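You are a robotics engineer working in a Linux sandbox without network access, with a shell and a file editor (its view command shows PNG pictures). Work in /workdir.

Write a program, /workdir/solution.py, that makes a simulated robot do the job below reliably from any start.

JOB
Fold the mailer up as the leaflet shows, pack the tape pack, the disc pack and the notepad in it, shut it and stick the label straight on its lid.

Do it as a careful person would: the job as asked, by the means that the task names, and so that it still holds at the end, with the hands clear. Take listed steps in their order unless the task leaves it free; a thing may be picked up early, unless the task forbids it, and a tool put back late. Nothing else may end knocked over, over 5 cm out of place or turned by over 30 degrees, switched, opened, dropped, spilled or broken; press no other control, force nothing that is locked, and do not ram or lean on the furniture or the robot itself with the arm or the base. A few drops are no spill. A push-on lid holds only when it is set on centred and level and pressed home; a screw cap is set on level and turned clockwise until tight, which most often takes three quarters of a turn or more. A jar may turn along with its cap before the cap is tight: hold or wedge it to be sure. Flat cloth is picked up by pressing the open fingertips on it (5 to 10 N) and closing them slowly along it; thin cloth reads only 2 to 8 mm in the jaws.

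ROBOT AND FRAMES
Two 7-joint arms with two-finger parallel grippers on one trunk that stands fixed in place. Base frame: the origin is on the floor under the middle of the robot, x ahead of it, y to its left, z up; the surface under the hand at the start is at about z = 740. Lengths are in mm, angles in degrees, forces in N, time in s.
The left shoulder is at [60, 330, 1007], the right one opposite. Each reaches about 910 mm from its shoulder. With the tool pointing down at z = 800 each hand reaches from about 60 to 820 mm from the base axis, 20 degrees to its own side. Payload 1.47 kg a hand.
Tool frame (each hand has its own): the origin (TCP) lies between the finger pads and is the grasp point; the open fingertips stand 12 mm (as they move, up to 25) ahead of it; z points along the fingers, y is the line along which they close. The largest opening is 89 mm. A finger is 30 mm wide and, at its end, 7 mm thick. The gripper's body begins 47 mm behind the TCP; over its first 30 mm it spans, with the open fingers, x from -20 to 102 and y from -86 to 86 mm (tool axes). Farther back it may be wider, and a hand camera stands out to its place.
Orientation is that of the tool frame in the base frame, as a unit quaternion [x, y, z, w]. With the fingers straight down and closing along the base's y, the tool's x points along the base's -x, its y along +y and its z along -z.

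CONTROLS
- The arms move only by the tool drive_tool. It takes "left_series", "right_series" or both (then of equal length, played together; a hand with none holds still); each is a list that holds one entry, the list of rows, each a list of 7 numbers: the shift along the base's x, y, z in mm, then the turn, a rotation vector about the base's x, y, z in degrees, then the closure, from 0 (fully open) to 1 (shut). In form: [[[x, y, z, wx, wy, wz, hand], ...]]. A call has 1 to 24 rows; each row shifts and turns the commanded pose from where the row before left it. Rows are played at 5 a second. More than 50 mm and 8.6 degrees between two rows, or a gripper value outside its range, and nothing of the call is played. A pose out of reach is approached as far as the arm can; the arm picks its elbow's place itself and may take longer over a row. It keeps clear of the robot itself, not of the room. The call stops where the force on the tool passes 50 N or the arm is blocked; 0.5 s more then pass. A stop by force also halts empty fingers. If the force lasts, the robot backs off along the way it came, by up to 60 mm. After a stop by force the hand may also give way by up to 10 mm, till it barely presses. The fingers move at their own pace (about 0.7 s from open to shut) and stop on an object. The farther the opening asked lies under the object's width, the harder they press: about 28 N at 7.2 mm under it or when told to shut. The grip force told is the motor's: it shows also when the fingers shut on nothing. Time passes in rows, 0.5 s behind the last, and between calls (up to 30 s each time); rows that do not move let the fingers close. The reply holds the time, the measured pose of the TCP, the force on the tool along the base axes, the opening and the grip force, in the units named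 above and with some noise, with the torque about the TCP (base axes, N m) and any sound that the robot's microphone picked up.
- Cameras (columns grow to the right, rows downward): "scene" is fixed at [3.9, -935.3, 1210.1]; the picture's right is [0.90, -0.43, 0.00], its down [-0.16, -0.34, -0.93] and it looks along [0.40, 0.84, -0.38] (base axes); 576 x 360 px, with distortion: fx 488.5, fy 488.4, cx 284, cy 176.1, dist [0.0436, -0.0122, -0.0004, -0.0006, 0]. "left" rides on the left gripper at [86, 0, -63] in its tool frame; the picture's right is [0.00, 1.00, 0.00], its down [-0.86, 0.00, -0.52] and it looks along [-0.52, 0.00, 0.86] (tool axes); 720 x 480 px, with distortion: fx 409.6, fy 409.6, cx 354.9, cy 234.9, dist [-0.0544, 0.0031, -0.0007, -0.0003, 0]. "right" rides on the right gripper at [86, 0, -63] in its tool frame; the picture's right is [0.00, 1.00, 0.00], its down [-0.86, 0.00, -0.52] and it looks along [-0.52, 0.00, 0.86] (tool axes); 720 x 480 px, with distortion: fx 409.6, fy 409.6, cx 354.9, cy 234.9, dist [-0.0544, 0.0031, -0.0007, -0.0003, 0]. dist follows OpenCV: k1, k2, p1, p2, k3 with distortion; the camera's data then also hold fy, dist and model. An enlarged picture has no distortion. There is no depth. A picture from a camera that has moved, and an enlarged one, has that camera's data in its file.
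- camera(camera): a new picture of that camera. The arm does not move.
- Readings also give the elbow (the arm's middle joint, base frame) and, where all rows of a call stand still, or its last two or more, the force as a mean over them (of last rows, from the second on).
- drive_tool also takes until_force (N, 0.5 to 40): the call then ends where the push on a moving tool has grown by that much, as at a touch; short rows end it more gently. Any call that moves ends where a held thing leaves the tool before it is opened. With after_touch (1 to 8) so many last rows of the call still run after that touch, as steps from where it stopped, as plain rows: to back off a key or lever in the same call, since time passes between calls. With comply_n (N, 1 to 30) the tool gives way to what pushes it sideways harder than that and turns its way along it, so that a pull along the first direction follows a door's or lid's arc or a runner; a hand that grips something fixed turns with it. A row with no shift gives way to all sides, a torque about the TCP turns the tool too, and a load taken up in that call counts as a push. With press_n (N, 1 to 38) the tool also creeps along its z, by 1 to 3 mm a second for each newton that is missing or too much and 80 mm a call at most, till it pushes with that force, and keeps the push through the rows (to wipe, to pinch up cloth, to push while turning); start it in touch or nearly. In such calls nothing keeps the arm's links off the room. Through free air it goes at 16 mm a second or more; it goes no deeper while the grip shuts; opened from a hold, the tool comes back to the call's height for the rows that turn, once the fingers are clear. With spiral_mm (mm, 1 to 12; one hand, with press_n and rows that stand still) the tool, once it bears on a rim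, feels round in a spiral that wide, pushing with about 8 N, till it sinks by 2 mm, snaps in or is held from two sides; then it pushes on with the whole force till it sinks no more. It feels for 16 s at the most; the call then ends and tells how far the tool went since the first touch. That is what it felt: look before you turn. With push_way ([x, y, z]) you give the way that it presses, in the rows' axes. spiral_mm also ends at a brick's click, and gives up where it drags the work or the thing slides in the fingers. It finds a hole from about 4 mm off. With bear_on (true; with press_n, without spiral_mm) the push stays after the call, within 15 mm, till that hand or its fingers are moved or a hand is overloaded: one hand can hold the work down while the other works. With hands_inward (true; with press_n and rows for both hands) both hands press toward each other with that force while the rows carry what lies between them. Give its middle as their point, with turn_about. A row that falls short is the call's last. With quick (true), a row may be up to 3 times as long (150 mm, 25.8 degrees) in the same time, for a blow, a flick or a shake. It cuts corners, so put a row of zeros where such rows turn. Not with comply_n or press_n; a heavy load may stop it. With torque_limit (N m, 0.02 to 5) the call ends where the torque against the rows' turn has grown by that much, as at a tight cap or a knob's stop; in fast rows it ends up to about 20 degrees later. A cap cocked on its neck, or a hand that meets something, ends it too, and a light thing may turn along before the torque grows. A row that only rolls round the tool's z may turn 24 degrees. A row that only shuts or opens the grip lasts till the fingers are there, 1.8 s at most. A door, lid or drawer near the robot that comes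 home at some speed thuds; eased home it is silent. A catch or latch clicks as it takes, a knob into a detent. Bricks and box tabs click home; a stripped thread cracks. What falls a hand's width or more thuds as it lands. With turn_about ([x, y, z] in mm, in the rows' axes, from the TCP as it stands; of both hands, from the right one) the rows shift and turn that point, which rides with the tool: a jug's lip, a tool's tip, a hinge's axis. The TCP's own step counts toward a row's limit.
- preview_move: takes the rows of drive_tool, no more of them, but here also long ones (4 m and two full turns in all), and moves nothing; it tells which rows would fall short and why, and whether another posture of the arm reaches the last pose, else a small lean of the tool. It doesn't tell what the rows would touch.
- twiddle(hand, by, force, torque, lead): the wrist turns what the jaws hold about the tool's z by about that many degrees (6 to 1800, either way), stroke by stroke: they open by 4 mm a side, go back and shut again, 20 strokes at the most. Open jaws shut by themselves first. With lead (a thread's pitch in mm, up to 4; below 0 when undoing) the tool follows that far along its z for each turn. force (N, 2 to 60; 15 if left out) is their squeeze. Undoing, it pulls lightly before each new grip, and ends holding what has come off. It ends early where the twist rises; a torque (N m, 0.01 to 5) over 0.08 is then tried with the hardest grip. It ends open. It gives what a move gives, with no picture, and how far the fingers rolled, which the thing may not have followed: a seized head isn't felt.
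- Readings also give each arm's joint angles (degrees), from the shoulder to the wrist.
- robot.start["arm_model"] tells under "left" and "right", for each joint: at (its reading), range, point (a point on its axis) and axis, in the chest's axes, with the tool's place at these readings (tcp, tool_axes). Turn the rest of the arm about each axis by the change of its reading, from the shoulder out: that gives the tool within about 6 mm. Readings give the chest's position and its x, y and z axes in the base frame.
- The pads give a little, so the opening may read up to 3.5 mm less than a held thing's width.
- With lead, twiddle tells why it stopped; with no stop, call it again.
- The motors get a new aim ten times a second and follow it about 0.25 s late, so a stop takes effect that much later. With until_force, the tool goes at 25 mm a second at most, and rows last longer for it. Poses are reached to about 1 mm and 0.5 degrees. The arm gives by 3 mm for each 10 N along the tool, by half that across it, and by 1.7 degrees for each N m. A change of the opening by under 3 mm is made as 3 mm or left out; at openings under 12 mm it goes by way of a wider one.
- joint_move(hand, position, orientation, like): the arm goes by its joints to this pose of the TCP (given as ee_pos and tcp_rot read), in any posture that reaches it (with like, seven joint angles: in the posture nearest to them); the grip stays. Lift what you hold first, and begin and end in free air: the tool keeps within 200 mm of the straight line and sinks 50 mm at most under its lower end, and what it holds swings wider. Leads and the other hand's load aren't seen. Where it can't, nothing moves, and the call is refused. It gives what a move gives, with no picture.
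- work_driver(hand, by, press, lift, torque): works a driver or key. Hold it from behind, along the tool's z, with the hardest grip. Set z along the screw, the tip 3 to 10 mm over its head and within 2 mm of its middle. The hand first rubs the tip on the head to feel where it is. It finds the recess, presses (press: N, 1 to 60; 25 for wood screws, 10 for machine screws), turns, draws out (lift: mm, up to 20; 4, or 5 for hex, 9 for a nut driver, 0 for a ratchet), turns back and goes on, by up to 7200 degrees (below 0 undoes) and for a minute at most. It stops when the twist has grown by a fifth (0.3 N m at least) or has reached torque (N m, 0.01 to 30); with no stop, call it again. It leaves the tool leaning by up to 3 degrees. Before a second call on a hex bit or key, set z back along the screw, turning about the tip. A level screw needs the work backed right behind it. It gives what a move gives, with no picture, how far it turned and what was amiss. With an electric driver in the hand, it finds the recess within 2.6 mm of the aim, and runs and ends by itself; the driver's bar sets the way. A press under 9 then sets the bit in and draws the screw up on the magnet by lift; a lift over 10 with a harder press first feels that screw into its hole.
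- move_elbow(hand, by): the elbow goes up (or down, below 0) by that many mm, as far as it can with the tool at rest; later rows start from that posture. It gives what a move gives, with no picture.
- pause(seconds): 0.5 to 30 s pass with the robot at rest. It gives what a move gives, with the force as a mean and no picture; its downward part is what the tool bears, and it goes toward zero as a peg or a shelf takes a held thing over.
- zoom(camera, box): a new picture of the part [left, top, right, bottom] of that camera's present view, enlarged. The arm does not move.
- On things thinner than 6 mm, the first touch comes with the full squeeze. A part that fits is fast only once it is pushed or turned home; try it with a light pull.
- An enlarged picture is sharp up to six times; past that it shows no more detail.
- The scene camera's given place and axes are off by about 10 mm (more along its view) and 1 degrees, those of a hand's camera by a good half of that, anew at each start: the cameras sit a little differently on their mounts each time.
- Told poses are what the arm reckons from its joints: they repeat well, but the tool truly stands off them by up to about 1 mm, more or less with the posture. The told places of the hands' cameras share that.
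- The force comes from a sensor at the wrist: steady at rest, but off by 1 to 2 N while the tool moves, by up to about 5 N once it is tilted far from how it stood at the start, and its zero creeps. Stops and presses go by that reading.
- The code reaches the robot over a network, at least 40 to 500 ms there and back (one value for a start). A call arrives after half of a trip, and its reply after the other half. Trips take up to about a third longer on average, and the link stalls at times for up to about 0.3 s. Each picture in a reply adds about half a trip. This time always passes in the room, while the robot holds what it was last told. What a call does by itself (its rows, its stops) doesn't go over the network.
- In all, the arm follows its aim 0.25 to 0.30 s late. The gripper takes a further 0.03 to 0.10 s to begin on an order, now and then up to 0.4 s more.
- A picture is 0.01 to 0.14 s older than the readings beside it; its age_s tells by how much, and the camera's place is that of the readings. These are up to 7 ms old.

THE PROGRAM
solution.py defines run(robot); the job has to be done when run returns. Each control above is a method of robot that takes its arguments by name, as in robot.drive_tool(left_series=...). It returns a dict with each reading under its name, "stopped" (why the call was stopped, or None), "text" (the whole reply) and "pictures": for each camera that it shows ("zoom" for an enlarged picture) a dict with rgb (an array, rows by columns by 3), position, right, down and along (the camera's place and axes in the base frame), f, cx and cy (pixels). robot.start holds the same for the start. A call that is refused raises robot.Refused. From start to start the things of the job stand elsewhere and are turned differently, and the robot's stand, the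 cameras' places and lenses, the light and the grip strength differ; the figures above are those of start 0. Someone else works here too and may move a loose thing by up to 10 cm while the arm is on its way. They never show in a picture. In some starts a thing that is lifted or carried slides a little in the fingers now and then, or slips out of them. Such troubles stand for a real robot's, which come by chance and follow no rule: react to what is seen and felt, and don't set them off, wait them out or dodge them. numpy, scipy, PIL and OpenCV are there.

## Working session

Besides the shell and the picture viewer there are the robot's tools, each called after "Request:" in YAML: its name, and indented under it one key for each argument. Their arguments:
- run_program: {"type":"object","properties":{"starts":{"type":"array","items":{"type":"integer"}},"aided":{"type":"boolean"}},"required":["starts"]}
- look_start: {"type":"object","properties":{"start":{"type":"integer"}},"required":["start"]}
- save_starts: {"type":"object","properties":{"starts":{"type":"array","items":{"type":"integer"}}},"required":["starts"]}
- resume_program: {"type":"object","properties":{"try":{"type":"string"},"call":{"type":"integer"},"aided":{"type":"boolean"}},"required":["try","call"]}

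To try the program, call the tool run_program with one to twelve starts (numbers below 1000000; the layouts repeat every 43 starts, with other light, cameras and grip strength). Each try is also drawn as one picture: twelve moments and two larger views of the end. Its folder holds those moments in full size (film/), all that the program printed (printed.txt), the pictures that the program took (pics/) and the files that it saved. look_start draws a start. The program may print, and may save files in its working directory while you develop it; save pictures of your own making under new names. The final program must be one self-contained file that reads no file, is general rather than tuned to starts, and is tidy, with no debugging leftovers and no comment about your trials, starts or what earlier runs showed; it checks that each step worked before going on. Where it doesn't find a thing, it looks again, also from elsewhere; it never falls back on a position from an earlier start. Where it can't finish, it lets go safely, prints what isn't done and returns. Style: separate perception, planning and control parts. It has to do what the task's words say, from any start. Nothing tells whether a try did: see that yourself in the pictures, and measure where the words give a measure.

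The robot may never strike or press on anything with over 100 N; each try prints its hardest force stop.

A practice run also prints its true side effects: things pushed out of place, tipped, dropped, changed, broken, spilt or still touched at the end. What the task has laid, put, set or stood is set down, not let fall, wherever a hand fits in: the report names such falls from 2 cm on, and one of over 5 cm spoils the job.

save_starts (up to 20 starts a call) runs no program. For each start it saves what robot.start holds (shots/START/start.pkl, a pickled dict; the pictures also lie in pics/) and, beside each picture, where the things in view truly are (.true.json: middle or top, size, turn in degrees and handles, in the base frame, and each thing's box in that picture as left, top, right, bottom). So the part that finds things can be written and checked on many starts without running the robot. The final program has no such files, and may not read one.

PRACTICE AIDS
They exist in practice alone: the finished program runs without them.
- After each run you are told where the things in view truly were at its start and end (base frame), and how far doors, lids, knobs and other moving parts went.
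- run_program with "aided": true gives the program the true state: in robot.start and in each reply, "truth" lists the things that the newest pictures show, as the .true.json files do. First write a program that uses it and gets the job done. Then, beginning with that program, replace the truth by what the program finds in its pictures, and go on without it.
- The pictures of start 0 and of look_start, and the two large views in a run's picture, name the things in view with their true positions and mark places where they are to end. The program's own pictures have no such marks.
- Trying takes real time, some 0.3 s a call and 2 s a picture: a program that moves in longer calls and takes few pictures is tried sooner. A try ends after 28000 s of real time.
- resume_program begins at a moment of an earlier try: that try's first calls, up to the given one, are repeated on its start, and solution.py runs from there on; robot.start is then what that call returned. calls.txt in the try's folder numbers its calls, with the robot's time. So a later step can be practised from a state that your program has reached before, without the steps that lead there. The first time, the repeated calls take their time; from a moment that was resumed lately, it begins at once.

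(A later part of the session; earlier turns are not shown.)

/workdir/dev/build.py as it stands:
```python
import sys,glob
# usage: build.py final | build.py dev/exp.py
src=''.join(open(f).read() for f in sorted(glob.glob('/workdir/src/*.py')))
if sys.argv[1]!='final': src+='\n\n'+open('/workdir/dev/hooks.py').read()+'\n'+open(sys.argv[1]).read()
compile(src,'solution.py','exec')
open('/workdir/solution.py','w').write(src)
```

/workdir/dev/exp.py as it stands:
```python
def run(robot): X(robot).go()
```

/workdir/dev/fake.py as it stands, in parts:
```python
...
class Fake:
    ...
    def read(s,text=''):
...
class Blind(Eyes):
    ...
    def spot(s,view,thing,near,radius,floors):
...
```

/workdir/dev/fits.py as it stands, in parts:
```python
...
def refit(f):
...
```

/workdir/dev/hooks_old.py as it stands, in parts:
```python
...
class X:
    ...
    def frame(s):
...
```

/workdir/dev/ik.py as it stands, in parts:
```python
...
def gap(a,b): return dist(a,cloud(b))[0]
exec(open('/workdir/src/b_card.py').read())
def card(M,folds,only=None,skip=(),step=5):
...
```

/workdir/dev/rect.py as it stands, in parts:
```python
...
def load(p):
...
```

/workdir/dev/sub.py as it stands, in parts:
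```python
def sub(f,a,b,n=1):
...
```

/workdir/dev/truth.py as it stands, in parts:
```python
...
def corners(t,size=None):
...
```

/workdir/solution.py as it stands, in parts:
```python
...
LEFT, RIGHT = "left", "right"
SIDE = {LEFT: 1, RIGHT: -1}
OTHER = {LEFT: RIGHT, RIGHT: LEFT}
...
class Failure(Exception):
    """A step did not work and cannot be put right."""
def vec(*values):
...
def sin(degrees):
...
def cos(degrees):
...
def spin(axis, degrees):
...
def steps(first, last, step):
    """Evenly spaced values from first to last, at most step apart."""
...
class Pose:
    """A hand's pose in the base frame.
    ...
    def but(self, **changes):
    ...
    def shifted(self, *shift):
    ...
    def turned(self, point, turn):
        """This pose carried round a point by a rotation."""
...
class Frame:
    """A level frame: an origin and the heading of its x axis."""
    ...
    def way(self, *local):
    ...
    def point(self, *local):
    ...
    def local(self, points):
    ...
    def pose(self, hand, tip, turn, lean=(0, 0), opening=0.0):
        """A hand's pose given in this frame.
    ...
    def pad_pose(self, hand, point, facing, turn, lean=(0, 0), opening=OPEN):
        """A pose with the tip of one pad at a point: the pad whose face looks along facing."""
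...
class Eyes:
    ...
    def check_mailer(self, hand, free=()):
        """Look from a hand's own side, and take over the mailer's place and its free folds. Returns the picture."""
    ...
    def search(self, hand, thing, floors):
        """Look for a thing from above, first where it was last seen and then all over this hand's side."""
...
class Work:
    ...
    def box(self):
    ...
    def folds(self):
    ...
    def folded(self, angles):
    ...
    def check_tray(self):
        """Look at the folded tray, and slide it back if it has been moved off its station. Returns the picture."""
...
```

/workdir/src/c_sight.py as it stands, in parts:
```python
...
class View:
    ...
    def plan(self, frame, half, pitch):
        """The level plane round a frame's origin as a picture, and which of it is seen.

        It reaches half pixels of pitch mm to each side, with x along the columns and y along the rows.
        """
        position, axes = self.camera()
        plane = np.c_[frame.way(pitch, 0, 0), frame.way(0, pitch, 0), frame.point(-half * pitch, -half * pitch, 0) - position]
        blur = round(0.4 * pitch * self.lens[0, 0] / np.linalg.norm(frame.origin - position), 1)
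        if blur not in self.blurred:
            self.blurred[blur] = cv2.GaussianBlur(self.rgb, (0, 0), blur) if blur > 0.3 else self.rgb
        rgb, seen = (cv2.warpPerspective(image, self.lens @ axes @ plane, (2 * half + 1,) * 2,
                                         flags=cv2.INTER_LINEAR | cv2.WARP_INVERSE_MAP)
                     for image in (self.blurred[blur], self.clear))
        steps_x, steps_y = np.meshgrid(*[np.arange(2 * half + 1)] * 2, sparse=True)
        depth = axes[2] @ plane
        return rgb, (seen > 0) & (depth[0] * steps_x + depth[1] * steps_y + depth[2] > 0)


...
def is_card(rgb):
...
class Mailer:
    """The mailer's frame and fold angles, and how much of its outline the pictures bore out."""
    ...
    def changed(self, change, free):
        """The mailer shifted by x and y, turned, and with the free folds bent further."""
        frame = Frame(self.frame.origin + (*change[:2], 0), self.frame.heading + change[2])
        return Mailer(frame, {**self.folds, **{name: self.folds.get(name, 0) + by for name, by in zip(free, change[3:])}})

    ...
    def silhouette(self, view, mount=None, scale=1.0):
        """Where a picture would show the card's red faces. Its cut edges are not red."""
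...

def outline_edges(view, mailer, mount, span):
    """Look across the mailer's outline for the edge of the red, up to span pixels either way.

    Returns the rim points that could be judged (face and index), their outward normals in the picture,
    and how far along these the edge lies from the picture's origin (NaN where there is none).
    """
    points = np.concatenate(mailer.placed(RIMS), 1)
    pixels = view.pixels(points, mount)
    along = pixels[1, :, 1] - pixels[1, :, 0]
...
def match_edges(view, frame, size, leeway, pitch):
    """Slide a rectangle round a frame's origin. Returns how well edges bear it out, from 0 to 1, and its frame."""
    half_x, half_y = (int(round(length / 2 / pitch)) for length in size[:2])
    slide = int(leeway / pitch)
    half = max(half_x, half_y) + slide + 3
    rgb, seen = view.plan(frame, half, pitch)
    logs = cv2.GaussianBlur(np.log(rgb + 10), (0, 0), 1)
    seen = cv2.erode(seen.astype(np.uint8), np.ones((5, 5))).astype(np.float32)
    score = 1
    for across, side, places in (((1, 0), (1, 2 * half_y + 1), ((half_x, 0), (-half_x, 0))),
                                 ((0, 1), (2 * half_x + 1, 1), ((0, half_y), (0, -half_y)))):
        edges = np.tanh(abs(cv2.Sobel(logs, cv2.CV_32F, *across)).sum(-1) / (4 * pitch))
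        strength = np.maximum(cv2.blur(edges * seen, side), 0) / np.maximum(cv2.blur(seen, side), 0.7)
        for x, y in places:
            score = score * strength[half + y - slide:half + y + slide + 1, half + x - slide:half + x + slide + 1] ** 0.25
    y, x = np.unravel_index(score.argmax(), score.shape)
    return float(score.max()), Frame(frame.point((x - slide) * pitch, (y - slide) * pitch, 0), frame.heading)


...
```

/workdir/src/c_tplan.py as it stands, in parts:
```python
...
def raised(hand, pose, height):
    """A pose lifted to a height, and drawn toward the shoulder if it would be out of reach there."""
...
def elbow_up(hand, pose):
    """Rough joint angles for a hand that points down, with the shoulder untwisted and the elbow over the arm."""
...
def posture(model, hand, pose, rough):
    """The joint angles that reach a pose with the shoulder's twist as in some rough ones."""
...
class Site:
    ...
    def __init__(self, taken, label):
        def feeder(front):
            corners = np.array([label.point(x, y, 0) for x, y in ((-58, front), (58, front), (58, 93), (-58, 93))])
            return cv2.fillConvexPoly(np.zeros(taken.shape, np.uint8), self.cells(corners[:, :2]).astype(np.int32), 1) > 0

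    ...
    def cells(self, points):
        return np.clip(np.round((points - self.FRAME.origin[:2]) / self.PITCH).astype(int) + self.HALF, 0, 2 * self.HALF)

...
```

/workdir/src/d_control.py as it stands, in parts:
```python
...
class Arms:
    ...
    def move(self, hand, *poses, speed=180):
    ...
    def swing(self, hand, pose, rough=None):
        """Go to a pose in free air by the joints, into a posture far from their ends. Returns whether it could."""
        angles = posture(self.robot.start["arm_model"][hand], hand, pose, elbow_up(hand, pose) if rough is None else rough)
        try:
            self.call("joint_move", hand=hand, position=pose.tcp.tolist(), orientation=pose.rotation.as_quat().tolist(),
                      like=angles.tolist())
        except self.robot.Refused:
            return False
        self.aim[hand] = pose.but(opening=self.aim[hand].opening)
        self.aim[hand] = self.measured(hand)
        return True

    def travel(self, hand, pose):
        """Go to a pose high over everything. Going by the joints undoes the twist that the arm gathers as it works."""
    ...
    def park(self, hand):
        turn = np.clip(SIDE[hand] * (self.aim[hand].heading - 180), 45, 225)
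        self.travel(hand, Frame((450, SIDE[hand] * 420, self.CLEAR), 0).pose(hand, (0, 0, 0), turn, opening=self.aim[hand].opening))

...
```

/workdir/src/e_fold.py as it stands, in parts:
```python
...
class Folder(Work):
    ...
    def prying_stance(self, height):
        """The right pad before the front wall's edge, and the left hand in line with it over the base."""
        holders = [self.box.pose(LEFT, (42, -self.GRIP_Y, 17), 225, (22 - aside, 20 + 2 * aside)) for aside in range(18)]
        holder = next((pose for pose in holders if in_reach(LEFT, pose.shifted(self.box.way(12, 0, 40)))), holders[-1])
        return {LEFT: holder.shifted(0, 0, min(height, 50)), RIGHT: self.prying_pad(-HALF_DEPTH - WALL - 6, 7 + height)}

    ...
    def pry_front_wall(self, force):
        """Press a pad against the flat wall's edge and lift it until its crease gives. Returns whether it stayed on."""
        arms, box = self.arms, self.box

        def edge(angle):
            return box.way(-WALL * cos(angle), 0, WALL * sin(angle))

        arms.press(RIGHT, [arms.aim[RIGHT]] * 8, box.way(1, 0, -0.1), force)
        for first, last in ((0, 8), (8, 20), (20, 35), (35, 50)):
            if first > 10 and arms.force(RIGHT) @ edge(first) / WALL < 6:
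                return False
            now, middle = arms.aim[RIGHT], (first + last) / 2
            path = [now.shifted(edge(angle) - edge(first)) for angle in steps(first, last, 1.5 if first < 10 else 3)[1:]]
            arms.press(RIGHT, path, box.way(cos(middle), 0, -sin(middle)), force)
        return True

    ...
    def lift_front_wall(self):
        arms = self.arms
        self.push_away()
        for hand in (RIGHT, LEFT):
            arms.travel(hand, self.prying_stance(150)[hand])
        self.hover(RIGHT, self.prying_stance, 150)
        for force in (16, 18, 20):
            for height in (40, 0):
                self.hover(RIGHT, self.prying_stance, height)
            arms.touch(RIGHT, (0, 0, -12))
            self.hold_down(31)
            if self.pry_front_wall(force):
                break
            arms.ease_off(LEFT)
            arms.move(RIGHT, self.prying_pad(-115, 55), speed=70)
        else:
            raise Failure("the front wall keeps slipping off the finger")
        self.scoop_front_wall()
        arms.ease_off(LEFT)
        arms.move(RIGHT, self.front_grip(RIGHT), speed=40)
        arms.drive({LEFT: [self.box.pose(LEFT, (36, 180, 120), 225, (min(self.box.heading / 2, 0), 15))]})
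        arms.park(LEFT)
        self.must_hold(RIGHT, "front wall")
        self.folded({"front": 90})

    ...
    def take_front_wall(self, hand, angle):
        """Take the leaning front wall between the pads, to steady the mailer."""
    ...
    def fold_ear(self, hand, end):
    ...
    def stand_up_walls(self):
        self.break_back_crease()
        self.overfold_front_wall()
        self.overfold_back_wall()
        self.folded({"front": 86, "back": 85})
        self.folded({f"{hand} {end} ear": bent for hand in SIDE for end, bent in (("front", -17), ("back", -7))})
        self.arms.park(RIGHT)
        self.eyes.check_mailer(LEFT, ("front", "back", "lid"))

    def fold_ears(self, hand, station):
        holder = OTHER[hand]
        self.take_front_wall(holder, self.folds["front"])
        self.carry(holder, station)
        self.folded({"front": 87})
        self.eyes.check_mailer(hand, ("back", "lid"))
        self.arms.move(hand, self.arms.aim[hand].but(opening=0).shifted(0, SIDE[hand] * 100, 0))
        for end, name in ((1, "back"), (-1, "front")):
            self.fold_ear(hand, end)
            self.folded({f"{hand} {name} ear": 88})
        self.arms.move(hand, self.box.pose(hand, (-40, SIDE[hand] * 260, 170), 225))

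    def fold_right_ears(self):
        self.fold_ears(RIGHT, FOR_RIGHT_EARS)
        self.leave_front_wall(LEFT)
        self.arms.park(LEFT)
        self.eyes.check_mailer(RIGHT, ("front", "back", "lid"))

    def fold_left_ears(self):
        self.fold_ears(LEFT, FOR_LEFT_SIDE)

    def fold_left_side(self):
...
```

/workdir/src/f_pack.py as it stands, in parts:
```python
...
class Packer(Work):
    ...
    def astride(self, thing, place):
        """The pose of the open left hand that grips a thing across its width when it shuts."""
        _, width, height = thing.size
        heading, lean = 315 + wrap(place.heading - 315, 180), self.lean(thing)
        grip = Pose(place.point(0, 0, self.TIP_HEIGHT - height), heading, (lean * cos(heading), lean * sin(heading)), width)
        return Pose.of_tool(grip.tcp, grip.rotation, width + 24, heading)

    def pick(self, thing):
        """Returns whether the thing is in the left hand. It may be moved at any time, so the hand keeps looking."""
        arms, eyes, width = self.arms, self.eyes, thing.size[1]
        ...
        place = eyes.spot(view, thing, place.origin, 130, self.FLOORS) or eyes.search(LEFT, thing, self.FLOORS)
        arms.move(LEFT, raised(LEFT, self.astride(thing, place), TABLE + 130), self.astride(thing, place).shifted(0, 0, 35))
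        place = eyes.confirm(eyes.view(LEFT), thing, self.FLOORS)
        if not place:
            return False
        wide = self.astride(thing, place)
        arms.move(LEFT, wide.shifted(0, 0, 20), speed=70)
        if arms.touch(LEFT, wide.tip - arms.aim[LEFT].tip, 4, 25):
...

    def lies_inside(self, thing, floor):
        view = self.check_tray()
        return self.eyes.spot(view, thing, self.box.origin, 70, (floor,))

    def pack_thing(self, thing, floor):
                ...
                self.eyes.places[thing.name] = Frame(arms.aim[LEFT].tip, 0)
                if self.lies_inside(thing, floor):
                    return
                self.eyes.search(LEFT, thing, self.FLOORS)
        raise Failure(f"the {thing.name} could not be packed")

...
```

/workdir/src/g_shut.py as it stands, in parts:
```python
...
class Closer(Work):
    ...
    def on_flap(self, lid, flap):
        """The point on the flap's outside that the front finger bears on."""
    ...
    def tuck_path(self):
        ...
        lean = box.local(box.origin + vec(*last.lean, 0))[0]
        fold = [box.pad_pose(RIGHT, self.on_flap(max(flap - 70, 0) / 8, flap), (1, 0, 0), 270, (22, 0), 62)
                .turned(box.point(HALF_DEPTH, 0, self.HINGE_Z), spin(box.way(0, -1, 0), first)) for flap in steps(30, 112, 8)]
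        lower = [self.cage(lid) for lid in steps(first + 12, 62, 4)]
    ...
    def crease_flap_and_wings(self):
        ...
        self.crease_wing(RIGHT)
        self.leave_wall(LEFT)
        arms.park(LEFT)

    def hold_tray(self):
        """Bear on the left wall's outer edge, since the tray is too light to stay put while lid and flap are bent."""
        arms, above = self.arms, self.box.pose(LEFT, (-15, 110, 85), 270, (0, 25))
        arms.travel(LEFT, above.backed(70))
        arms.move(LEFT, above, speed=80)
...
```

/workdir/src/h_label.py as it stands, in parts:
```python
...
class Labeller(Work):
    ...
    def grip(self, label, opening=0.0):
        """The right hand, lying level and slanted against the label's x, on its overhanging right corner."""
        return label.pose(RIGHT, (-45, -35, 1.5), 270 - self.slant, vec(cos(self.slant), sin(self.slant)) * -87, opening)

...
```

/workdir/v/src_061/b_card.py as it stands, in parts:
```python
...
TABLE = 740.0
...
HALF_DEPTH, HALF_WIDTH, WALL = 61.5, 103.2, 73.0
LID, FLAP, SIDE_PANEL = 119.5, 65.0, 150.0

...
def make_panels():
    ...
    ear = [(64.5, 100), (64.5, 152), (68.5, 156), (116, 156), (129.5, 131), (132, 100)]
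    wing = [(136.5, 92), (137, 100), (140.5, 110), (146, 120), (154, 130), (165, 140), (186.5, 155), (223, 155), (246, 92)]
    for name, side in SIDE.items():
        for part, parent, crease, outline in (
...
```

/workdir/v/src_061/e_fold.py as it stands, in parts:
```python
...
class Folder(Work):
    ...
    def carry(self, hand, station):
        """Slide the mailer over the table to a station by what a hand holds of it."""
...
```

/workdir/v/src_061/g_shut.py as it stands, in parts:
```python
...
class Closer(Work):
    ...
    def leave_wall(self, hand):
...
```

```bash
cd /workdir; cat dev/see.py; cat > dev/ears.py <<'E'
exec(open('dev/fits.py').read().split("if __name__")[0])
import itertools
def cover(v,m):
    red=(is_card(v.rgb)&(v.clear>0)).astype(float); known=(v.clear>0)&(v.rgb.max(-1)>55)
    return ((2*red-known)*m.silhouette(v)).sum()
for r in sorted(glob.glob('runs/083_*')):
    fs=sorted(glob.glob(r+'/look_*fold_ears*'))+glob.glob(r+'/look_*fold_right_e*')
    out=[]
    for f in fs:
        d,v,m=refit(f); h=d['hand']
        for e,flat in (('front',-17),('back',-7)):
            n=f'{h} {e} ear'
            c=[cover(v,Mailer(m.frame,{**m.folds,n:a})) for a in (flat,85)]
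            out.append('%s%s%s:%6.0f'%(d['tag'][5],h[0],e[0],c[1]-c[0]))
    print(r[-8:],*out)
E
OMP_NUM_THREADS=1 python3 dev/ears.py; python3 dev/fits.py 083_start100:104 083_start100:126
```

```text
import sys,pickle,glob,time; sys.path.insert(0,'/workdir/dev')
for _f in sorted(glob.glob('/workdir/src/*.py')): exec(open(_f).read())
np.set_printoptions(precision=1,suppress=True,linewidth=200)
def looks(run,pat=''):
    return [pickle.load(open(f,'rb')) for f in sorted(glob.glob(f'/workdir/runs/{run}/look_*{pat}*.pkl'))]
def mk(d,mounts=None):
    h=d['hand']; return View(d['pic'],h,(mounts or d.get('mounts') or {}).get(h,np.zeros(6)),d['reading'][h+'_grip_width'])
def draw(v,m=None,rects=(),text=''):
    im=np.ascontiguousarray(v.rgb[...,::-1].astype(np.uint8)); im[v.clear==0]//=2
    if m is not None:
        for faces in m.placed(CORNERS): cv2.polylines(im,[np.clip(v.pixels(faces[1])*8,-1e5,1e5).astype(np.int32)],True,(255,255,0),1,cv2.LINE_AA,3)
    for F,sz in rects:
        P=np.array([F.point(a*sz[0]/2,b*sz[1]/2,0) for a,b in((1,1),(1,-1),(-1,-1),(-1,1))]); cv2.polylines(im,[(v.pixels(P)*8).astype(np.int32)],True,(255,0,255),1,cv2.LINE_AA,3)
    cv2.putText(im,text,(6,24),0,.8,(0,255,255),2)
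    return im
def sheet(ims,n=3,k=.75):
    ims=list(ims)
    while len(ims)%n: ims.append(ims[0]*0)
    cv2.imwrite('/workdir/v/m.png',cv2.resize(np.vstack([np.hstack(ims[i:i+n]) for i in range(0,len(ims),n)]),None,fx=k,fy=k,interpolation=cv2.INTER_AREA))
start100 erf: -1416 erb: -2127 elf: -1604 elb: -2396 rrf:  1630 rrb:  2227
start104 erf: -1341 erb: -1569 elf: -1448 elb: -2157 rrf:  1558 rrb:  2233
start105 erf: -1377 erb: -2375 elf: -1249 elb: -2154 rrf:  1638 rrb:  2574
start107 erf: -1248 erb: -1448 elf: -1306 elb: -2027 rrf:  1524 rrb:  2158
start108 erf: -1512 erb: -1514 elf: -1467 elb: -2253 rrf:  1618 rrb:  2109
start110 erf: -1382 erb: -1595 elf: -1282 elb: -2296 rrf:  1614 rrb:  2355
start123 erf: -1507 erb: -2105 elf: -1332 elb: -1945 rrf:  1722 rrb:  2469
start132 erf: -1395 erb: -1610 elf: -1400 elb: -2166 rrf:  1595 rrb:  2134
_start95 erf: -1412 erb: -1768 elf: -1294 elb: -1893 rrf:  1608 rrb:  2085
_start96 erf: -1367 erb: -1539 elf: -1548 elb: -2177 rrf:  1586 rrb:  2081
_start97 erf: -1562 erb: -1892 elf: -1371 elb: -2147 rrf:  1658 rrb:  2374
_start98 erf: -1256 erb: -1426 elf: -1209 elb: -1927 rrf:  1420 rrb:  2079
083_start100:104 {'back wall': 73.5, 'left front ear': -16.3, 'front wall': 86.9, 'right front ear': -16.2, 'left back ear': -7.0} {'front': 87, 'back': 74, 'left front ear': -17, 'left back ear': -7, 'right front ear': -17, 'right back ear': -7, 'lid': -1}
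083_start100:126 {'back wall': 73.4, 'right back ear': 85.8, 'left front ear': -16.3, 'front wall': 87.0, 'right front ear': 82.0, 'left back ear': -7.0} {'front': 87, 'back': 74, 'left front ear': -17, 'left back ear': -7, 'right front ear': 88, 'right back ear': 88, 'lid': -2}
```

View /workdir/v/m.png

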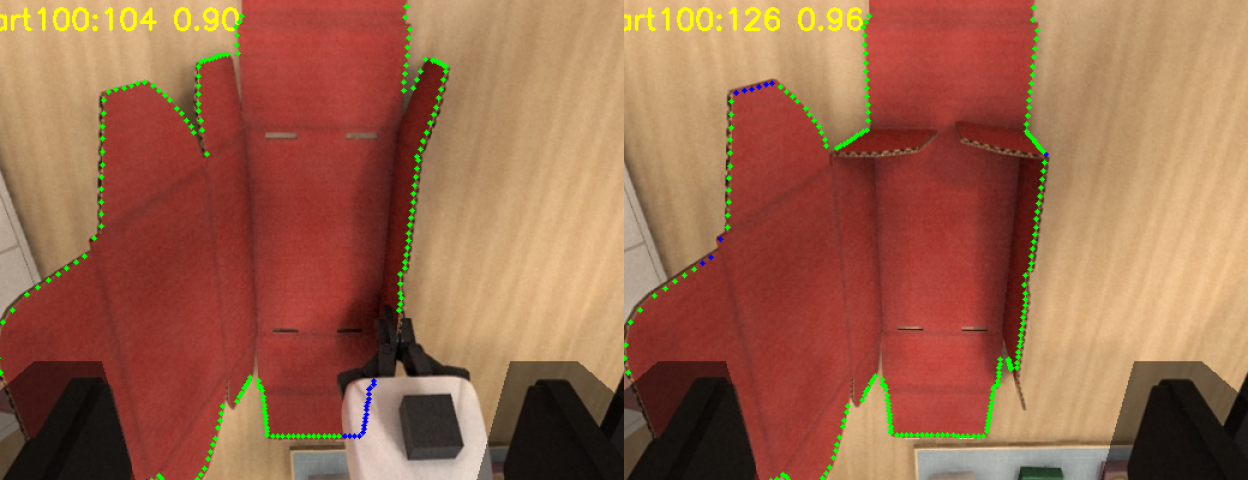

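```bash
cd /workdir; cp -r src v/src_083; cat dev/fake.py; cat dev/sub.py
```

```text
"""kinematic dry run of the job: fake.py [layouts] ; prints posture problems per step"""
import sys,glob,pickle; sys.path.insert(0,'/workdir/dev')
for _f in sorted(glob.glob('/workdir/src/*.py')): exec(open(_f).read())
import kin,truth as TR
np.set_printoptions(precision=0,suppress=True,linewidth=200)
class Fake:
    class Refused(Exception): pass
    def __init__(s,start):
        s.q={h:np.array(start[h+'_joint angles']) for h in SIDE}; s.cmd={h:kin.fk(h,s.q[h])[:2] for h in SIDE}; s.w={h:OPEN for h in SIDE}
        s.start={**s.read(),'arm_model':start['arm_model']}; s.bad={}; s.trace=False; s.rows=0
    def read(s,text=''):
        r=dict(text=text,stopped=None)
        for h in SIDE:
            p,R,_,_=kin.fk(h,s.q[h]); r.update({h+'_ee_pos':p,h+'_tcp_rot':Rotation.from_matrix(R).as_quat(),h+'_wrist_force':np.array([-14.,0,0])*(sys._getframe(1).f_code.co_name=='drive_tool' and s.pry),h+'_grip_width':s.w[h]+3,h+'_joint angles':s.q[h]})
        return r
    def who(s):
        f=sys._getframe(2)
        while not(isinstance(f.f_locals.get('self'),Work) or f.f_code.co_name in('take_stock','run1')) or f.f_code.co_name in('hover','hold_down','<listcomp>'): f=f.f_back
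        return f.f_code.co_name[:14]
    def note(s,h,who,e=0,a=0):
        q=s.q[h]; p,R,ax,pt=kin.fk(h,q); lo,hi=kin.AM[h]['range'].T; m=np.minimum(q-lo,hi-q); el=pt[3]
        P=np.array([p-R[:,2]*d for d in(0,80,160,247)]+[p+R@[100,0,-75]]); col=min(np.hypot(P[:,0]-60,abs(P[:,1])-330)+np.maximum(P[:,2]-1100,0))
        for k,v in(('miss',e+2*a-1.5),('lim%d'%(m.argmin()+1),6-m.min()-6*(m.argmin()==3 and q[3]>90)),('j6',-q[5]-8),('elbow',min(SIDE[h]*el[1]-400,1190-el[2])-(0 if h==LEFT else 150)),('col',130-col),('j4',q[3]-(177 if R[2,2]<-.8 else 168)),('j3',abs(q[2])-85)):
            if v>0: s.bad[who,h[0].upper(),k]=max(v,s.bad.get((who,h[0].upper(),k),0))
    def drive_tool(s,**k):
        who=s.who(); text=''; s.pry=who.startswith('pry')
        for h in SIDE:
            for r in k.get(h+'_series',[[]])[0]:
                s.rows+=1; p,R=s.cmd[h]; n=2 if np.linalg.norm(r[:3])>12 or np.linalg.norm(r[3:6])>3 else 1
                for _ in range(n):
                    p=p+np.array(r[:3])/n; R=cv2.Rodrigues(np.radians(r[3:6])/n)[0]@R; s.q[h],e,a,_=kin.solve(h,s.q[h],p,R,{})
                s.cmd[h]=p,R; s.w[h]=OPEN*(1-r[6]); s.note(h,who,e,a)
            if h+'_series' in k:
                s.cmd[h]=kin.fk(h,s.q[h])[:2]
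                if s.trace: print(who,h[0],s.cmd[h][0],s.q[h],kin.fk(h,s.q[h])[3][3])
        return s.read()
    def joint_move(s,hand,position,orientation,like):
        R=Rotation.from_quat(orientation).as_matrix(); q,e,a,_=kin.solve(hand,np.clip(like,*kin.AM[hand]['range'].T),np.array(position),R,{'n':40})
        if e+a>2: s.bad[s.who(),hand[0].upper(),'refused']=1; raise s.Refused
        A,B=s.cmd[hand][0],np.array(position); q0=s.q[hand]; who=s.who()+'*'
        for t in np.linspace(0,1,9)[1:-1]:
            s.q[hand]=q0+(q-q0)*t; P=kin.fk(hand,s.q[hand])[0]; s.note(hand,who)
            dev=np.linalg.norm(P-A-(B-A)*np.clip((P-A)@(B-A)/((B-A)@(B-A)+1),0,1)); sink=min(A[2],B[2])-P[2]
            for k,v,lim in(('sweep',dev,130),('sink',sink,25)):
                if v>lim: s.bad[who,hand[0].upper(),k]=max(v,s.bad.get((who,hand[0].upper(),k),0))
        s.q[hand]=q; s.cmd[hand]=np.array(position),R; s.note(hand,who)
        if s.trace: print(s.who()+'*',hand[0],s.cmd[hand][0],q,kin.fk(hand,q)[3][3])
        return s.read()
    def move_elbow(s,hand,by): return s.read()
    def pause(s,seconds): return s.read()
class Blind(Eyes):
    def view(s,hand,pose=None):
        if pose: s.arms.travel(hand,pose)
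        return type('V',(),dict(hand=hand))()
    def fit_mailer(s,view,free=(),headings=()):
        f=dict(s.mailer.folds)
        if sys._getframe(2).f_code.co_name=='push_away' and sys._getframe(1).f_code.co_name=='check_mailer': s.mailer.frame=Frame(s.mailer.frame.point(sys._getframe(2).f_locals['lacking'],0,0),s.mailer.frame.heading)
        if 'back' in free and f['back']<88: f['back']=73 if 'right back ear' in f else 81
        if f.get('lid')==86: f['lid']=91
        return Mailer(s.mailer.frame,f,1)
    def spot(s,view,thing,near,radius,floors):
        s.places[thing.name]=Frame(s.true[thing.name].origin,s.true[thing.name].heading) if floors[0]!=75 or radius!=60 else Frame(near,s.mailer.frame.heading-90); return s.places[thing.name]
    def confirm(s,view,thing,*r): return s.places[thing.name]
    def glimpse(s,view,thing,frame,*r): return frame
def run1(n,trace=False,edit=None):
    global find_blank,fit_outline,taken_places,find_drooping
    find_drooping=lambda v,f,*r:f
    T=TR.truth(n); m=T['mailer']; M=Mailer(Frame((*m['centre'][:2],740),m['yaw']+90),{},1)
    find_blank=lambda v:M; fit_outline=lambda *a,**k:(M,{h:0 for h in SIDE})
    b=T.get('goods board') or dict(centre=[m['centre'][0]+30,m['centre'][1]+360,744],yaw=90,size=[170,320,8])
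    def taken_places(views,frame,half,pitch):
        im=np.zeros((2*half+1,)*2,np.uint8); lx=m['centre'][0]+400
        for P in(TR.corners(b),np.array([(lx,m['centre'][1]+200),(lx,m['centre'][1]-200),(lx+150,m['centre'][1]-200),(lx+150,m['centre'][1]+200)])): cv2.fillConvexPoly(im,((P-frame.origin[:2])/pitch+half).astype(np.int32),1)
        return im>0
    r=Fake(pickle.load(open(f'/workdir/shots/{n}/start.pkl','rb'))); a=Arms(r); a.clicks=99; e=Blind(a); r.trace=trace
    e.true={t.name:Frame(top_of(t,T[t.name]['centre'] if t.name in T else np.array(b['centre'])+(100*k-100,0,0),8),T[t.name]['yaw'] if t.name in T else 90) for k,t in enumerate(GOODS)}
    e.true['label']=Frame(T['label']['centre'],T['label']['yaw']); places=[]
    if edit: edit(e)
    try:
        for step in sum(job(a,e,take_stock(a,e)),()):
            step(); p='%.0f,%.0f,%.0f'%(*e.mailer.frame.origin[:2],e.mailer.frame.heading)
            if p not in places: places.append(p)
    except Failure as f: places.append(str(f))
    return n,' '.join(places),r.bad,r.rows
import os; exec(os.environ.get('SET',''))
if __name__=='__main__':
    from multiprocessing import Pool
    ns=[int(x) for x in sys.argv[1:] if x!='t'] or range(43)
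    res=[run1(ns[0],True)] if 't' in sys.argv else Pool(2).map(run1,ns,1); S={}
    for n,p,bad,rows in res:
        if len(res)<8: print(n,p,rows)
        for k,v in bad.items(): S.setdefault(k,[]).append((v,n))
    for k,v in sorted(S.items()): print(*k,len(v),' '.join('%d:%.0f'%(n,x) for x,n in sorted(v)[::-1][:7]))
    pickle.dump(res,open('/workdir/v/fake.pkl','wb'))
def sub(f,a,b,n=1):
    f='/workdir/'+f; s=open(f).read(); assert s.count(a)>=1,(f,a); open(f,'w').write(s.replace(a,b) if n==0 else s.replace(a,b,n))
```

```bash
cd /workdir; cat > dev/ears.py <<'E'
exec(open('dev/fits.py').read().split("if __name__")[0])
def cover(v,m):
    red=(is_card(v.rgb)&(v.clear>0)).astype(float); known=(v.clear>0)&(v.rgb.max(-1)>55)
    return ((2*red-known)*m.silhouette(v)).sum()
for r in sorted(glob.glob('runs/083_*')):
    fs=sorted(glob.glob(r+'/look_*tuck_in*'))[:1]+sorted(glob.glob(r+'/look_*check_tray*'))[-1:]
    out=[]
    for f in fs:
        d,v,m=refit(f); h=d['hand']
        for n,a2 in (('left wing',93),('right wing',93),('flap',50)):
            c=[cover(v,Mailer(m.frame,{**m.folds,n:a})) for a in (0,a2)]
            out.append('%s%s:%6.0f'%(d['tag'][0],n[0],c[1]-c[0]))
        if d['tag']=='tuck_in': out.append(str({k[7:12]:t['now'] for k,t in d['T'].items() if 'wing' in k or 'flap' in k}))
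    print(r[-8:],*out)
E
OMP_NUM_THREADS=1 python3 dev/ears.py
```

```text
start100 tl:   529 tr:  2200 tf:  8630 {'right': 91.6, 'tuck ': 49.7, 'left ': 92.0} cl: -2093 cr: -3989 cf:-11119
start104 tl:   603 tr:  2491 tf:  8760 {'left ': 91.7, 'right': 91.7, 'tuck ': 49.8} cl: -1834 cr: -3190 cf:-10032
start105 tl:   937 tr:  3050 tf: 10493 {'right': 92.7, 'left ': 92.7, 'tuck ': 50.5} cl: -1470 cr: -3144 cf: -8870
start107 tl:   642 tr:  2439 tf:  8533 {'left ': 91.4, 'right': 90.7, 'tuck ': 48.7} cl: -1519 cr: -3631 cf:-10119
start108 tl:   634 tr:  2322 tf:  8698 {'right': 92.0, 'left ': 92.5, 'tuck ': 50.2} cl: -1762 cr: -2832 cf: -9237
start110 tl:   577 tr:  2722 tf:  9347 {'left ': 91.9, 'right': 91.5, 'tuck ': 50.3} cl: -1901 cr: -3782 cf:-10574
start123 tl:   789 tr:  2921 tf: 10241 {'left ': 91.4, 'right': 91.2, 'tuck ': 49.3} cl: -1271 cr: -3652 cf: -9556
start132 tl:   627 tr:  2181 tf:  7789 {'left ': 90.0, 'right': 89.7, 'tuck ': 48.5} cl: -1941 cr: -3816 cf:-10647
_start95 tl:   659 tr:  2619 tf:  9028 {'right': 90.1, 'left ': 89.7, 'tuck ': 49.3} cl: -1582 cr: -3484 cf: -9286
_start96 tl:   468 tr:  2378 tf:  8675 {'right': 92.3, 'left ': 93.1, 'tuck ': 50.3} cl: -1935 cr: -4240 cf:-10355
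_start97 tl:   406 tr:  2321 tf:  8598 {'left ': 91.9, 'right': 92.5, 'tuck ': 49.0} cl: -1606 cr: -3709 cf: -9669
_start98 tl:   656 tr:  2343 tf:  8201 {'right': 91.0, 'left ': 90.9, 'tuck ': 49.9} cl: -1283 cr: -3036 cf: -8611
```

```bash
cd /workdir; python3 - <<'E'
exec(open('dev/sub.py').read())
# ---- checks
sub('src/c_sight.py','''def outline_edges(''','''def is_folded(view, mailer, panel):
    """Whether a panel covers the red in a picture better at the angle that it should have than unfolded."""
    gain = (2.0 * is_card(view.rgb) - (view.rgb.max(-1) > 55)) * view.clear
    unfolded = Mailer(mailer.frame, {**mailer.folds, panel: 0})
    return (gain * mailer.silhouette(view)).sum() >= (gain * unfolded.silhouette(view)).sum()


def outline_edges(''')
sub('src/e_fold.py','''        self.eyes.check_mailer(LEFT, ("front", "back", "lid"))

    def fold_ears(self, hand, station):
        holder = OTHER[hand]
        self.take_front_wall(holder, self.folds["front"])
        self.carry(holder, station)
        self.folded({"front": 87})
        self.eyes.check_mailer(hand, ("back", "lid"))
        self.arms.move(hand, self.arms.aim[hand].but(opening=0).shifted(0, SIDE[hand] * 100, 0))
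        for end, name in ((1, "back"), (-1, "front")):
            self.fold_ear(hand, end)
            self.folded({f"{hand} {name} ear": 88})
        self.arms.move(hand, self.box.pose(hand, (-40, SIDE[hand] * 260, 170), 225))
''','''        self.eyes.check_mailer(LEFT, ("front", "back", "lid"))
        if min(self.folds["front"], self.folds["back"]) < 60:
            raise Failure("the walls do not stay up")

    def fold_ears(self, hand, station):
        arms, eyes, holder = self.arms, self.eyes, OTHER[hand]
        self.take_front_wall(holder, self.folds["front"])
        self.carry(holder, station)
        self.folded({"front": 87})
        eyes.check_mailer(hand, ("back", "lid"))
        ears = {1: f"{hand} back ear", -1: f"{hand} front ear"}
        for _ in range(3):
            arms.move(hand, arms.aim[hand].but(opening=0).shifted(0, SIDE[hand] * 100, 0))
            for end, ear in ears.items():
                self.fold_ear(hand, end)
                self.folded({ear: 88})
            arms.move(hand, self.box.pose(hand, (-40, SIDE[hand] * 260, 170), 225))
            view = eyes.check_mailer(hand, ("back", "lid"))
            ears = {end: ear for end, ear in ears.items() if not is_folded(view, eyes.mailer, ear)}
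            if not ears:
                return
        raise Failure(f"the {hand} ears do not stay folded in")
''')
sub('src/g_shut.py','''        self.leave_wall(LEFT)
        arms.park(LEFT)

''','''        self.leave_wall(LEFT)
        arms.park(LEFT)
        view = self.eyes.check_mailer(RIGHT, ("lid", "flap"))
        if not all(is_folded(view, self.eyes.mailer, f"{hand} wing") for hand in SIDE):
            raise Failure("the lid's wings do not stay folded")

''')
sub('src/g_shut.py','''        arms = self.arms
        self.eyes.check_mailer(RIGHT, ("lid", "flap"))
        self.hold_tray()''','''        arms = self.arms
        self.hold_tray()''')
sub('src/f_pack.py','''                if self.lies_inside(thing, floor):
                    return
                self.eyes.search(LEFT, thing, self.FLOORS)
''','''                if self.is_packed(thing, floor):
                    return
''')
sub('src/f_pack.py','''    def lies_inside(self, thing, floor):
        view = self.check_tray()
        return self.eyes.spot(view, thing, self.box.origin, 70, (floor,))
''','''    def is_packed(self, thing, floor):
        """Whether a thing lies in the tray. If it is not on top of the stack, it is looked for all around."""
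        view = self.check_tray()
        place = self.eyes.spot(view, thing, self.box.origin, 70, (floor,)) or self.eyes.search(LEFT, thing, self.FLOORS)
        return all(abs(self.box.local(place.origin))[:2] < (HALF_DEPTH, HALF_WIDTH))
''')
# ---- tidying
sub('src/b_card.py','LID, FLAP, SIDE_PANEL = 119.5, 65.0, 150.0','LID = 119.5')
sub('src/b_card.py','''(165, 140), (186.5, 155), (223, 155), (246, 92)]''','''(165, 140), (186.5, 155), (223, 155),
            (246, 92)]''')
sub('src/c_sight.py','''        plane = np.c_[frame.way(pitch, 0, 0), frame.way(0, pitch, 0), frame.point(-half * pitch, -half * pitch, 0) - position]''',
'''        corner = frame.point(-half * pitch, -half * pitch, 0)
        plane = np.c_[frame.way(pitch, 0, 0), frame.way(0, pitch, 0), corner - position]''')
sub('src/c_sight.py','''        return Mailer(frame, {**self.folds, **{name: self.folds.get(name, 0) + by for name, by in zip(free, change[3:])}})''',
'''        bent = {name: self.folds.get(name, 0) + by for name, by in zip(free, change[3:])}
        return Mailer(frame, {**self.folds, **bent})''')
sub('src/c_sight.py','''            score = score * strength[half + y - slide:half + y + slide + 1, half + x - slide:half + x + slide + 1] ** 0.25''',
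'''            score *= strength[half + y - slide:half + y + slide + 1, half + x - slide:half + x + slide + 1] ** 0.25''')
sub('src/c_tplan.py','''            return cv2.fillConvexPoly(np.zeros(taken.shape, np.uint8), self.cells(corners[:, :2]).astype(np.int32), 1) > 0''',
'''            cells = self.cells(corners[:, :2]).astype(np.int32)
            return cv2.fillConvexPoly(np.zeros(taken.shape, np.uint8), cells, 1) > 0''')
sub('src/c_tplan.py','''        return np.clip(np.round((points - self.FRAME.origin[:2]) / self.PITCH).astype(int) + self.HALF, 0, 2 * self.HALF)''',
'''        from_middle = np.round((points - self.FRAME.origin[:2]) / self.PITCH).astype(int)
        return np.clip(from_middle + self.HALF, 0, 2 * self.HALF)''')
sub('src/d_control.py','''        angles = posture(self.robot.start["arm_model"][hand], hand, pose, elbow_up(hand, pose) if rough is None else rough)''',
'''        rough = elbow_up(hand, pose) if rough is None else rough
        angles = posture(self.robot.start["arm_model"][hand], hand, pose, rough)''')
sub('src/d_control.py','''        self.travel(hand, Frame((450, SIDE[hand] * 420, self.CLEAR), 0).pose(hand, (0, 0, 0), turn, opening=self.aim[hand].opening))''',
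'''        aside = Frame((450, SIDE[hand] * 420, self.CLEAR), 0)
        self.travel(hand, aside.pose(hand, (0, 0, 0), turn, opening=self.aim[hand].opening))''')
sub('src/e_fold.py','''        holders = [self.box.pose(LEFT, (42, -self.GRIP_Y, 17), 225, (22 - aside, 20 + 2 * aside)) for aside in range(18)]''',
'''        holders = [self.box.pose(LEFT, (42, -self.GRIP_Y, 17), 225, (22 - k, 20 + 2 * k)) for k in range(18)]''')
sub('src/e_fold.py','''            path = [now.shifted(edge(angle) - edge(first)) for angle in steps(first, last, 1.5 if first < 10 else 3)[1:]]''',
'''            angles = steps(first, last, 1.5 if first < 10 else 3)[1:]
            path = [now.shifted(edge(angle) - edge(first)) for angle in angles]''')
sub('src/f_pack.py','''        grip = Pose(place.point(0, 0, self.TIP_HEIGHT - height), heading, (lean * cos(heading), lean * sin(heading)), width)''',
'''        grip = Pose(place.point(0, 0, self.TIP_HEIGHT - height), heading, lean * vec(cos(heading), sin(heading)), width)''')
sub('src/f_pack.py','''        arms.move(LEFT, raised(LEFT, self.astride(thing, place), TABLE + 130), self.astride(thing, place).shifted(0, 0, 35))''',
'''        wide = self.astride(thing, place)
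        arms.move(LEFT, raised(LEFT, wide, TABLE + 130), wide.shifted(0, 0, 35))''')
sub('src/g_shut.py','''        fold = [box.pad_pose(RIGHT, self.on_flap(max(flap - 70, 0) / 8, flap), (1, 0, 0), 270, (22, 0), 62)
                .turned(box.point(HALF_DEPTH, 0, self.HINGE_Z), spin(box.way(0, -1, 0), first)) for flap in steps(30, 112, 8)]''',
'''        hinge, leaning = box.point(HALF_DEPTH, 0, self.HINGE_Z), spin(box.way(0, -1, 0), first)
        fold = [box.pad_pose(RIGHT, self.on_flap(max(flap - 70, 0) / 8, flap), (1, 0, 0), 270, (22, 0), 62)
                .turned(hinge, leaning) for flap in steps(30, 112, 8)]''')
sub('src/h_label.py','''        return label.pose(RIGHT, (-45, -35, 1.5), 270 - self.slant, vec(cos(self.slant), sin(self.slant)) * -87, opening)''',
'''        lean = -87 * vec(cos(self.slant), sin(self.slant))
        return label.pose(RIGHT, (-45, -35, 1.5), 270 - self.slant, lean, opening)''')
import glob
for f in sorted(glob.glob('src/*.py')):
    s=open(f).read().strip('\n')+'\n'
    open(f,'w').write(s if 'a_base' in f else '\n\n'+s)
sub('dev/fake.py','global find_blank,fit_outline,taken_places,find_drooping\n','global find_blank,fit_outline,taken_places,find_drooping,is_folded\n    is_folded=lambda *a:True\n')
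sub('dev/fake.py',"if floors[0]!=75 or radius!=60 else Frame(near,s.mailer.frame.heading-90)","if radius not in(60,70) else Frame(near,s.mailer.frame.heading-90)")
E
awk 'length>120{print FILENAME": "FNR": "length}' src/*.py; python3 dev/build.py final; grep -n -B3 -A2 "^# ---" solution.py | head -90; time OMP_NUM_THREADS=1 OPENBLAS_NUM_THREADS=1 python3 dev/fake.py
```

```text
8-from scipy.optimize import least_squares
9-from scipy.spatial.transform import Rotation
10-
11:# ---------------------------------------------------------------- geometry
12-
13-LEFT, RIGHT = "left", "right"
--
144-        return pose.shifted(across * np.sign(across @ self.way(facing)) * opening / 2)
145-
146-
147:# ---------------------------------------------------------------- the mailer's shape
148-# Its frame lies on the table under the middle of the base, with x toward the lid and y to the left.
149-
--
196-    return placed
197-
198-
199:# ---------------------------------------------------------------- the goods and the label
200-# Each is known by its size and by a sketch of its print: discs (x, y, radius) and bars (x from, to, y from, to).
201-
--
219-    return vec(*place[:2], TABLE + floor + thing.size[2])
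220-
221-
222:# ---------------------------------------------------------------- perception
223-
224-class View:
--
628-    return cv2.morphologyEx(closed, cv2.MORPH_OPEN, np.ones((5, 5))) > 0
629-
630-
631:# ---------------------------------------------------------------- planning: what an arm reaches
632-
633-def shoulder(hand):
--
672-    return least_squares(misses, rough, max_nfev=20).x
673-
674-
675:# ---------------------------------------------------------------- planning: where the mailer lies for each step
676-
677-# A station: the least, best and greatest x, y and heading at which both arms reach their work, and the zones
--
750-        return Frame((x, y, TABLE), heading), goal
751-
752-
753:# ---------------------------------------------------------------- control: the arms
754-
755-class Arms:
--
937-        self.park(hand)
938-
939-
940:# ---------------------------------------------------------------- control: looking
941-
942-def overlook(hand, point, turn, lean=CAMERA_TILT, heading=0):
--
1126-        return self.eyes.check_mailer(LEFT, ("lid",))
1127-
1128-
1129:# ---------------------------------------------------------------- control: folding the mailer
1130-
1131-class Folder(Work):
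--
1451-        self.check_tray()
1452-
1453-
1454:# ---------------------------------------------------------------- control: packing
1455-
1456-class Packer(Work):
--
1540-            floor += thing.size[2]
1541-
1542-
1543:# ---------------------------------------------------------------- control: shutting the lid
1544-
1545-class Closer(Work):
--
1670-        raise Failure("the lid does not stay shut")
1671-
1672-
1673:# ---------------------------------------------------------------- control: the label
1674-
1675-class Labeller(Work):
--
1801-            raise Failure("the label sticks askew")
1802-
1803-
1804:# ---------------------------------------------------------------- the job
1805-
1806-TASKS = ("fold the walls up", "fold the ears in", "roll the side walls over", "pack the goods", "shut the lid",multiprocessing.pool.RemoteTraceback: 
"""
Traceback (most recent call last):
  File "/workdir/dev/fake.py", line 82, in run1
    step(); p='%.0f,%.0f,%.0f'%(*e.mailer.frame.origin[:2],e.mailer.frame.heading)
    ~~~~^^
  File "<string>", line 118, in shut
  File "<string>", line 125, in insist
  File "<string>", line 102, in tuck_in
  File "<string>", line 62, in tuck_path
KeyError: 'lid'
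"""

The above exception was the direct cause of the following exception:

Traceback (most recent call last):
  File "/workdir/dev/fake.py", line 90, in <module>
    res=[run1(ns[0],True)] if 't' in sys.argv else Pool(2).map(run1,ns,1); S={}
                                                   ~~~~~~~~~~~^^^^^^^^^^^
KeyError: 'lid'

real	0m54.542s
user	1m43.831s
sys	0m1.623s
```

```bash
cd /workdir; python3 - <<'E'
exec(open('dev/sub.py').read())
sub('dev/fake.py',"f=dict(s.mailer.folds)","f={**dict.fromkeys(free,0),**s.mailer.folds}")
sub('src/f_pack.py','''        view = self.check_tray()
        place = self.eyes.spot(view, thing, self.box.origin, 70, (floor,)) or self.eyes.search(LEFT, thing, self.FLOORS)
''','''        place = (self.eyes.spot(self.check_tray(), thing, self.box.origin, 70, (floor,))
                 or self.eyes.search(LEFT, thing, (floor, *self.FLOORS)))
''')
E
time OMP_NUM_THREADS=1 OPENBLAS_NUM_THREADS=1 python3 dev/fake.py; python3 -c "
import pickle
for n,p,b,r in pickle.load(open('/workdir/v/fake.pkl','rb')):
    if any(c.isalpha() for c in p): print(n,p)"
```

```text
fold_ear L j4 1 21:0
lift_front_wal L lim4 1 22:6
lift_front_wal L miss 1 22:508
lift_front_wal* L sweep 1 22:132
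overfold_back_ L j4 8 40:4 39:2 12:2 16:1 36:1 11:0 32:0
overfold_back_ L lim5 1 16:4
pick L j4 3 0:2 2:0 9:0
push_away* L sweep 2 29:136 3:131
raise_side L lim7 3 40:6 32:1 12:0
take_stock* L j3 1 4:13
take_stock* L sink 1 4:133
take_stock* L sweep 1 4:147
take_wall* L sink 1 16:26
0 430,-100,0 450,-70,0 450,-110,0 470,-70,0 the lid does not stay shut
1 430,-130,0 510,-120,-8 420,-115,4 470,-85,0 the lid does not stay shut
2 410,-135,0 520,-145,0 500,-175,0 470,-115,0 the lid does not stay shut
3 430,-125,0 450,-125,0 450,-165,0 470,-85,0 the lid does not stay shut
4 430,-100,0 450,-45,4 450,-95,0 470,-70,0 the lid does not stay shut
5 430,-100,0 450,-75,0 450,-110,0 470,-70,0 the lid does not stay shut
6 430,-100,0 450,-70,0 470,-110,0 470,-70,0 the lid does not stay shut
7 430,-100,0 520,-55,0 450,-100,0 470,-70,0 the lid does not stay shut
8 430,-185,0 450,-185,0 450,-220,0 470,-145,0 the lid does not stay shut
9 410,-80,0 450,-50,0 450,-70,0 470,-70,0 the lid does not stay shut
10 430,-165,0 450,-165,0 450,-205,0 470,-125,0 the lid does not stay shut
11 410,-75,0 450,-55,0 450,-100,0 470,-70,0 the lid does not stay shut
12 410,-55,0 450,-25,0 450,-55,0 470,-70,0 the lid does not stay shut
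13 410,-170,0 460,-175,0 450,-215,0 470,-135,0 the lid does not stay shut
14 430,-115,0 520,-110,0 510,-150,0 470,-70,0 the lid does not stay shut
15 430,-175,0 450,-175,0 450,-215,0 470,-130,0 the lid does not stay shut
16 410,-100,8 520,-95,-8 490,-145,0 490,-55,0 the lid does not stay shut
17 430,-75,0 520,-55,0 430,-90,4 470,-70,0 the lid does not stay shut
18 430,-65,0 430,-15,4 450,-60,0 470,-70,0 the lid does not stay shut
19 430,-100,0 440,-20,4 450,-60,0 470,-70,0 the lid does not stay shut
20 430,-120,0 460,-110,4 430,-140,4 470,-85,0 the lid does not stay shut
21 430,-35,0 450,-15,0 420,-35,4 470,-65,0 the lid does not stay shut
22 430,-60,0 480,-25,4 420,-65,0 470,-70,0 the lid does not stay shut
23 430,-55,0 450,-30,0 510,-65,-8 470,-70,0 the lid does not stay shut
24 430,-85,0 520,-65,0 500,-95,0 470,-70,0 the lid does not stay shut
25 430,-50,0 520,-40,0 510,-75,0 470,-70,0 the lid does not stay shut
26 410,-100,0 450,-70,0 450,-110,0 470,-70,0 the lid does not stay shut
27 430,-65,0 450,-40,0 450,-65,0 470,-70,0 the lid does not stay shut
28 430,-70,0 520,-65,0 510,-105,4 470,-70,0 the lid does not stay shut
29 410,-115,0 480,-115,0 470,-155,0 470,-80,0 the lid does not stay shut
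30 430,-110,0 450,-110,0 450,-150,0 470,-70,0 the lid does not stay shut
31 430,-65,0 470,-45,0 460,-85,0 470,-70,0 the lid does not stay shut
32 430,-30,0 490,-15,0 470,-65,0 the lid does not stay shut
33 430,-100,0 450,-70,0 450,-105,0 470,-70,0 the lid does not stay shut
34 430,-65,0 450,-45,0 460,-75,0 470,-70,0 the lid does not stay shut
35 430,-35,0 520,-50,4 500,-100,0 470,-40,0 the lid does not stay shut
36 430,-10,0 520,10,-8 510,-25,4 470,-40,0 the lid does not stay shut
37 420,-130,0 520,-125,0 500,-165,0 470,-85,0 the lid does not stay shut
38 430,-100,0 450,-75,0 450,-115,0 470,-70,0 the lid does not stay shut
39 420,-20,0 450,20,0 450,-90,0 460,-40,0 the lid does not stay shut
40 410,-25,0 450,-20,4 420,-50,-8 470,-40,0 the lid does not stay shut
41 430,-65,0 510,-55,0 500,-90,4 470,-70,0 the lid does not stay shut
42 430,-120,0 450,-120,0 490,-155,0 470,-80,0 the lid does not stay shut
real	1m1.039s
user	1m57.135s
sys	0m1.509s
```

```bash
cd /workdir; python3 dev/build.py dev/exp.py
```

```text
(no output)
```

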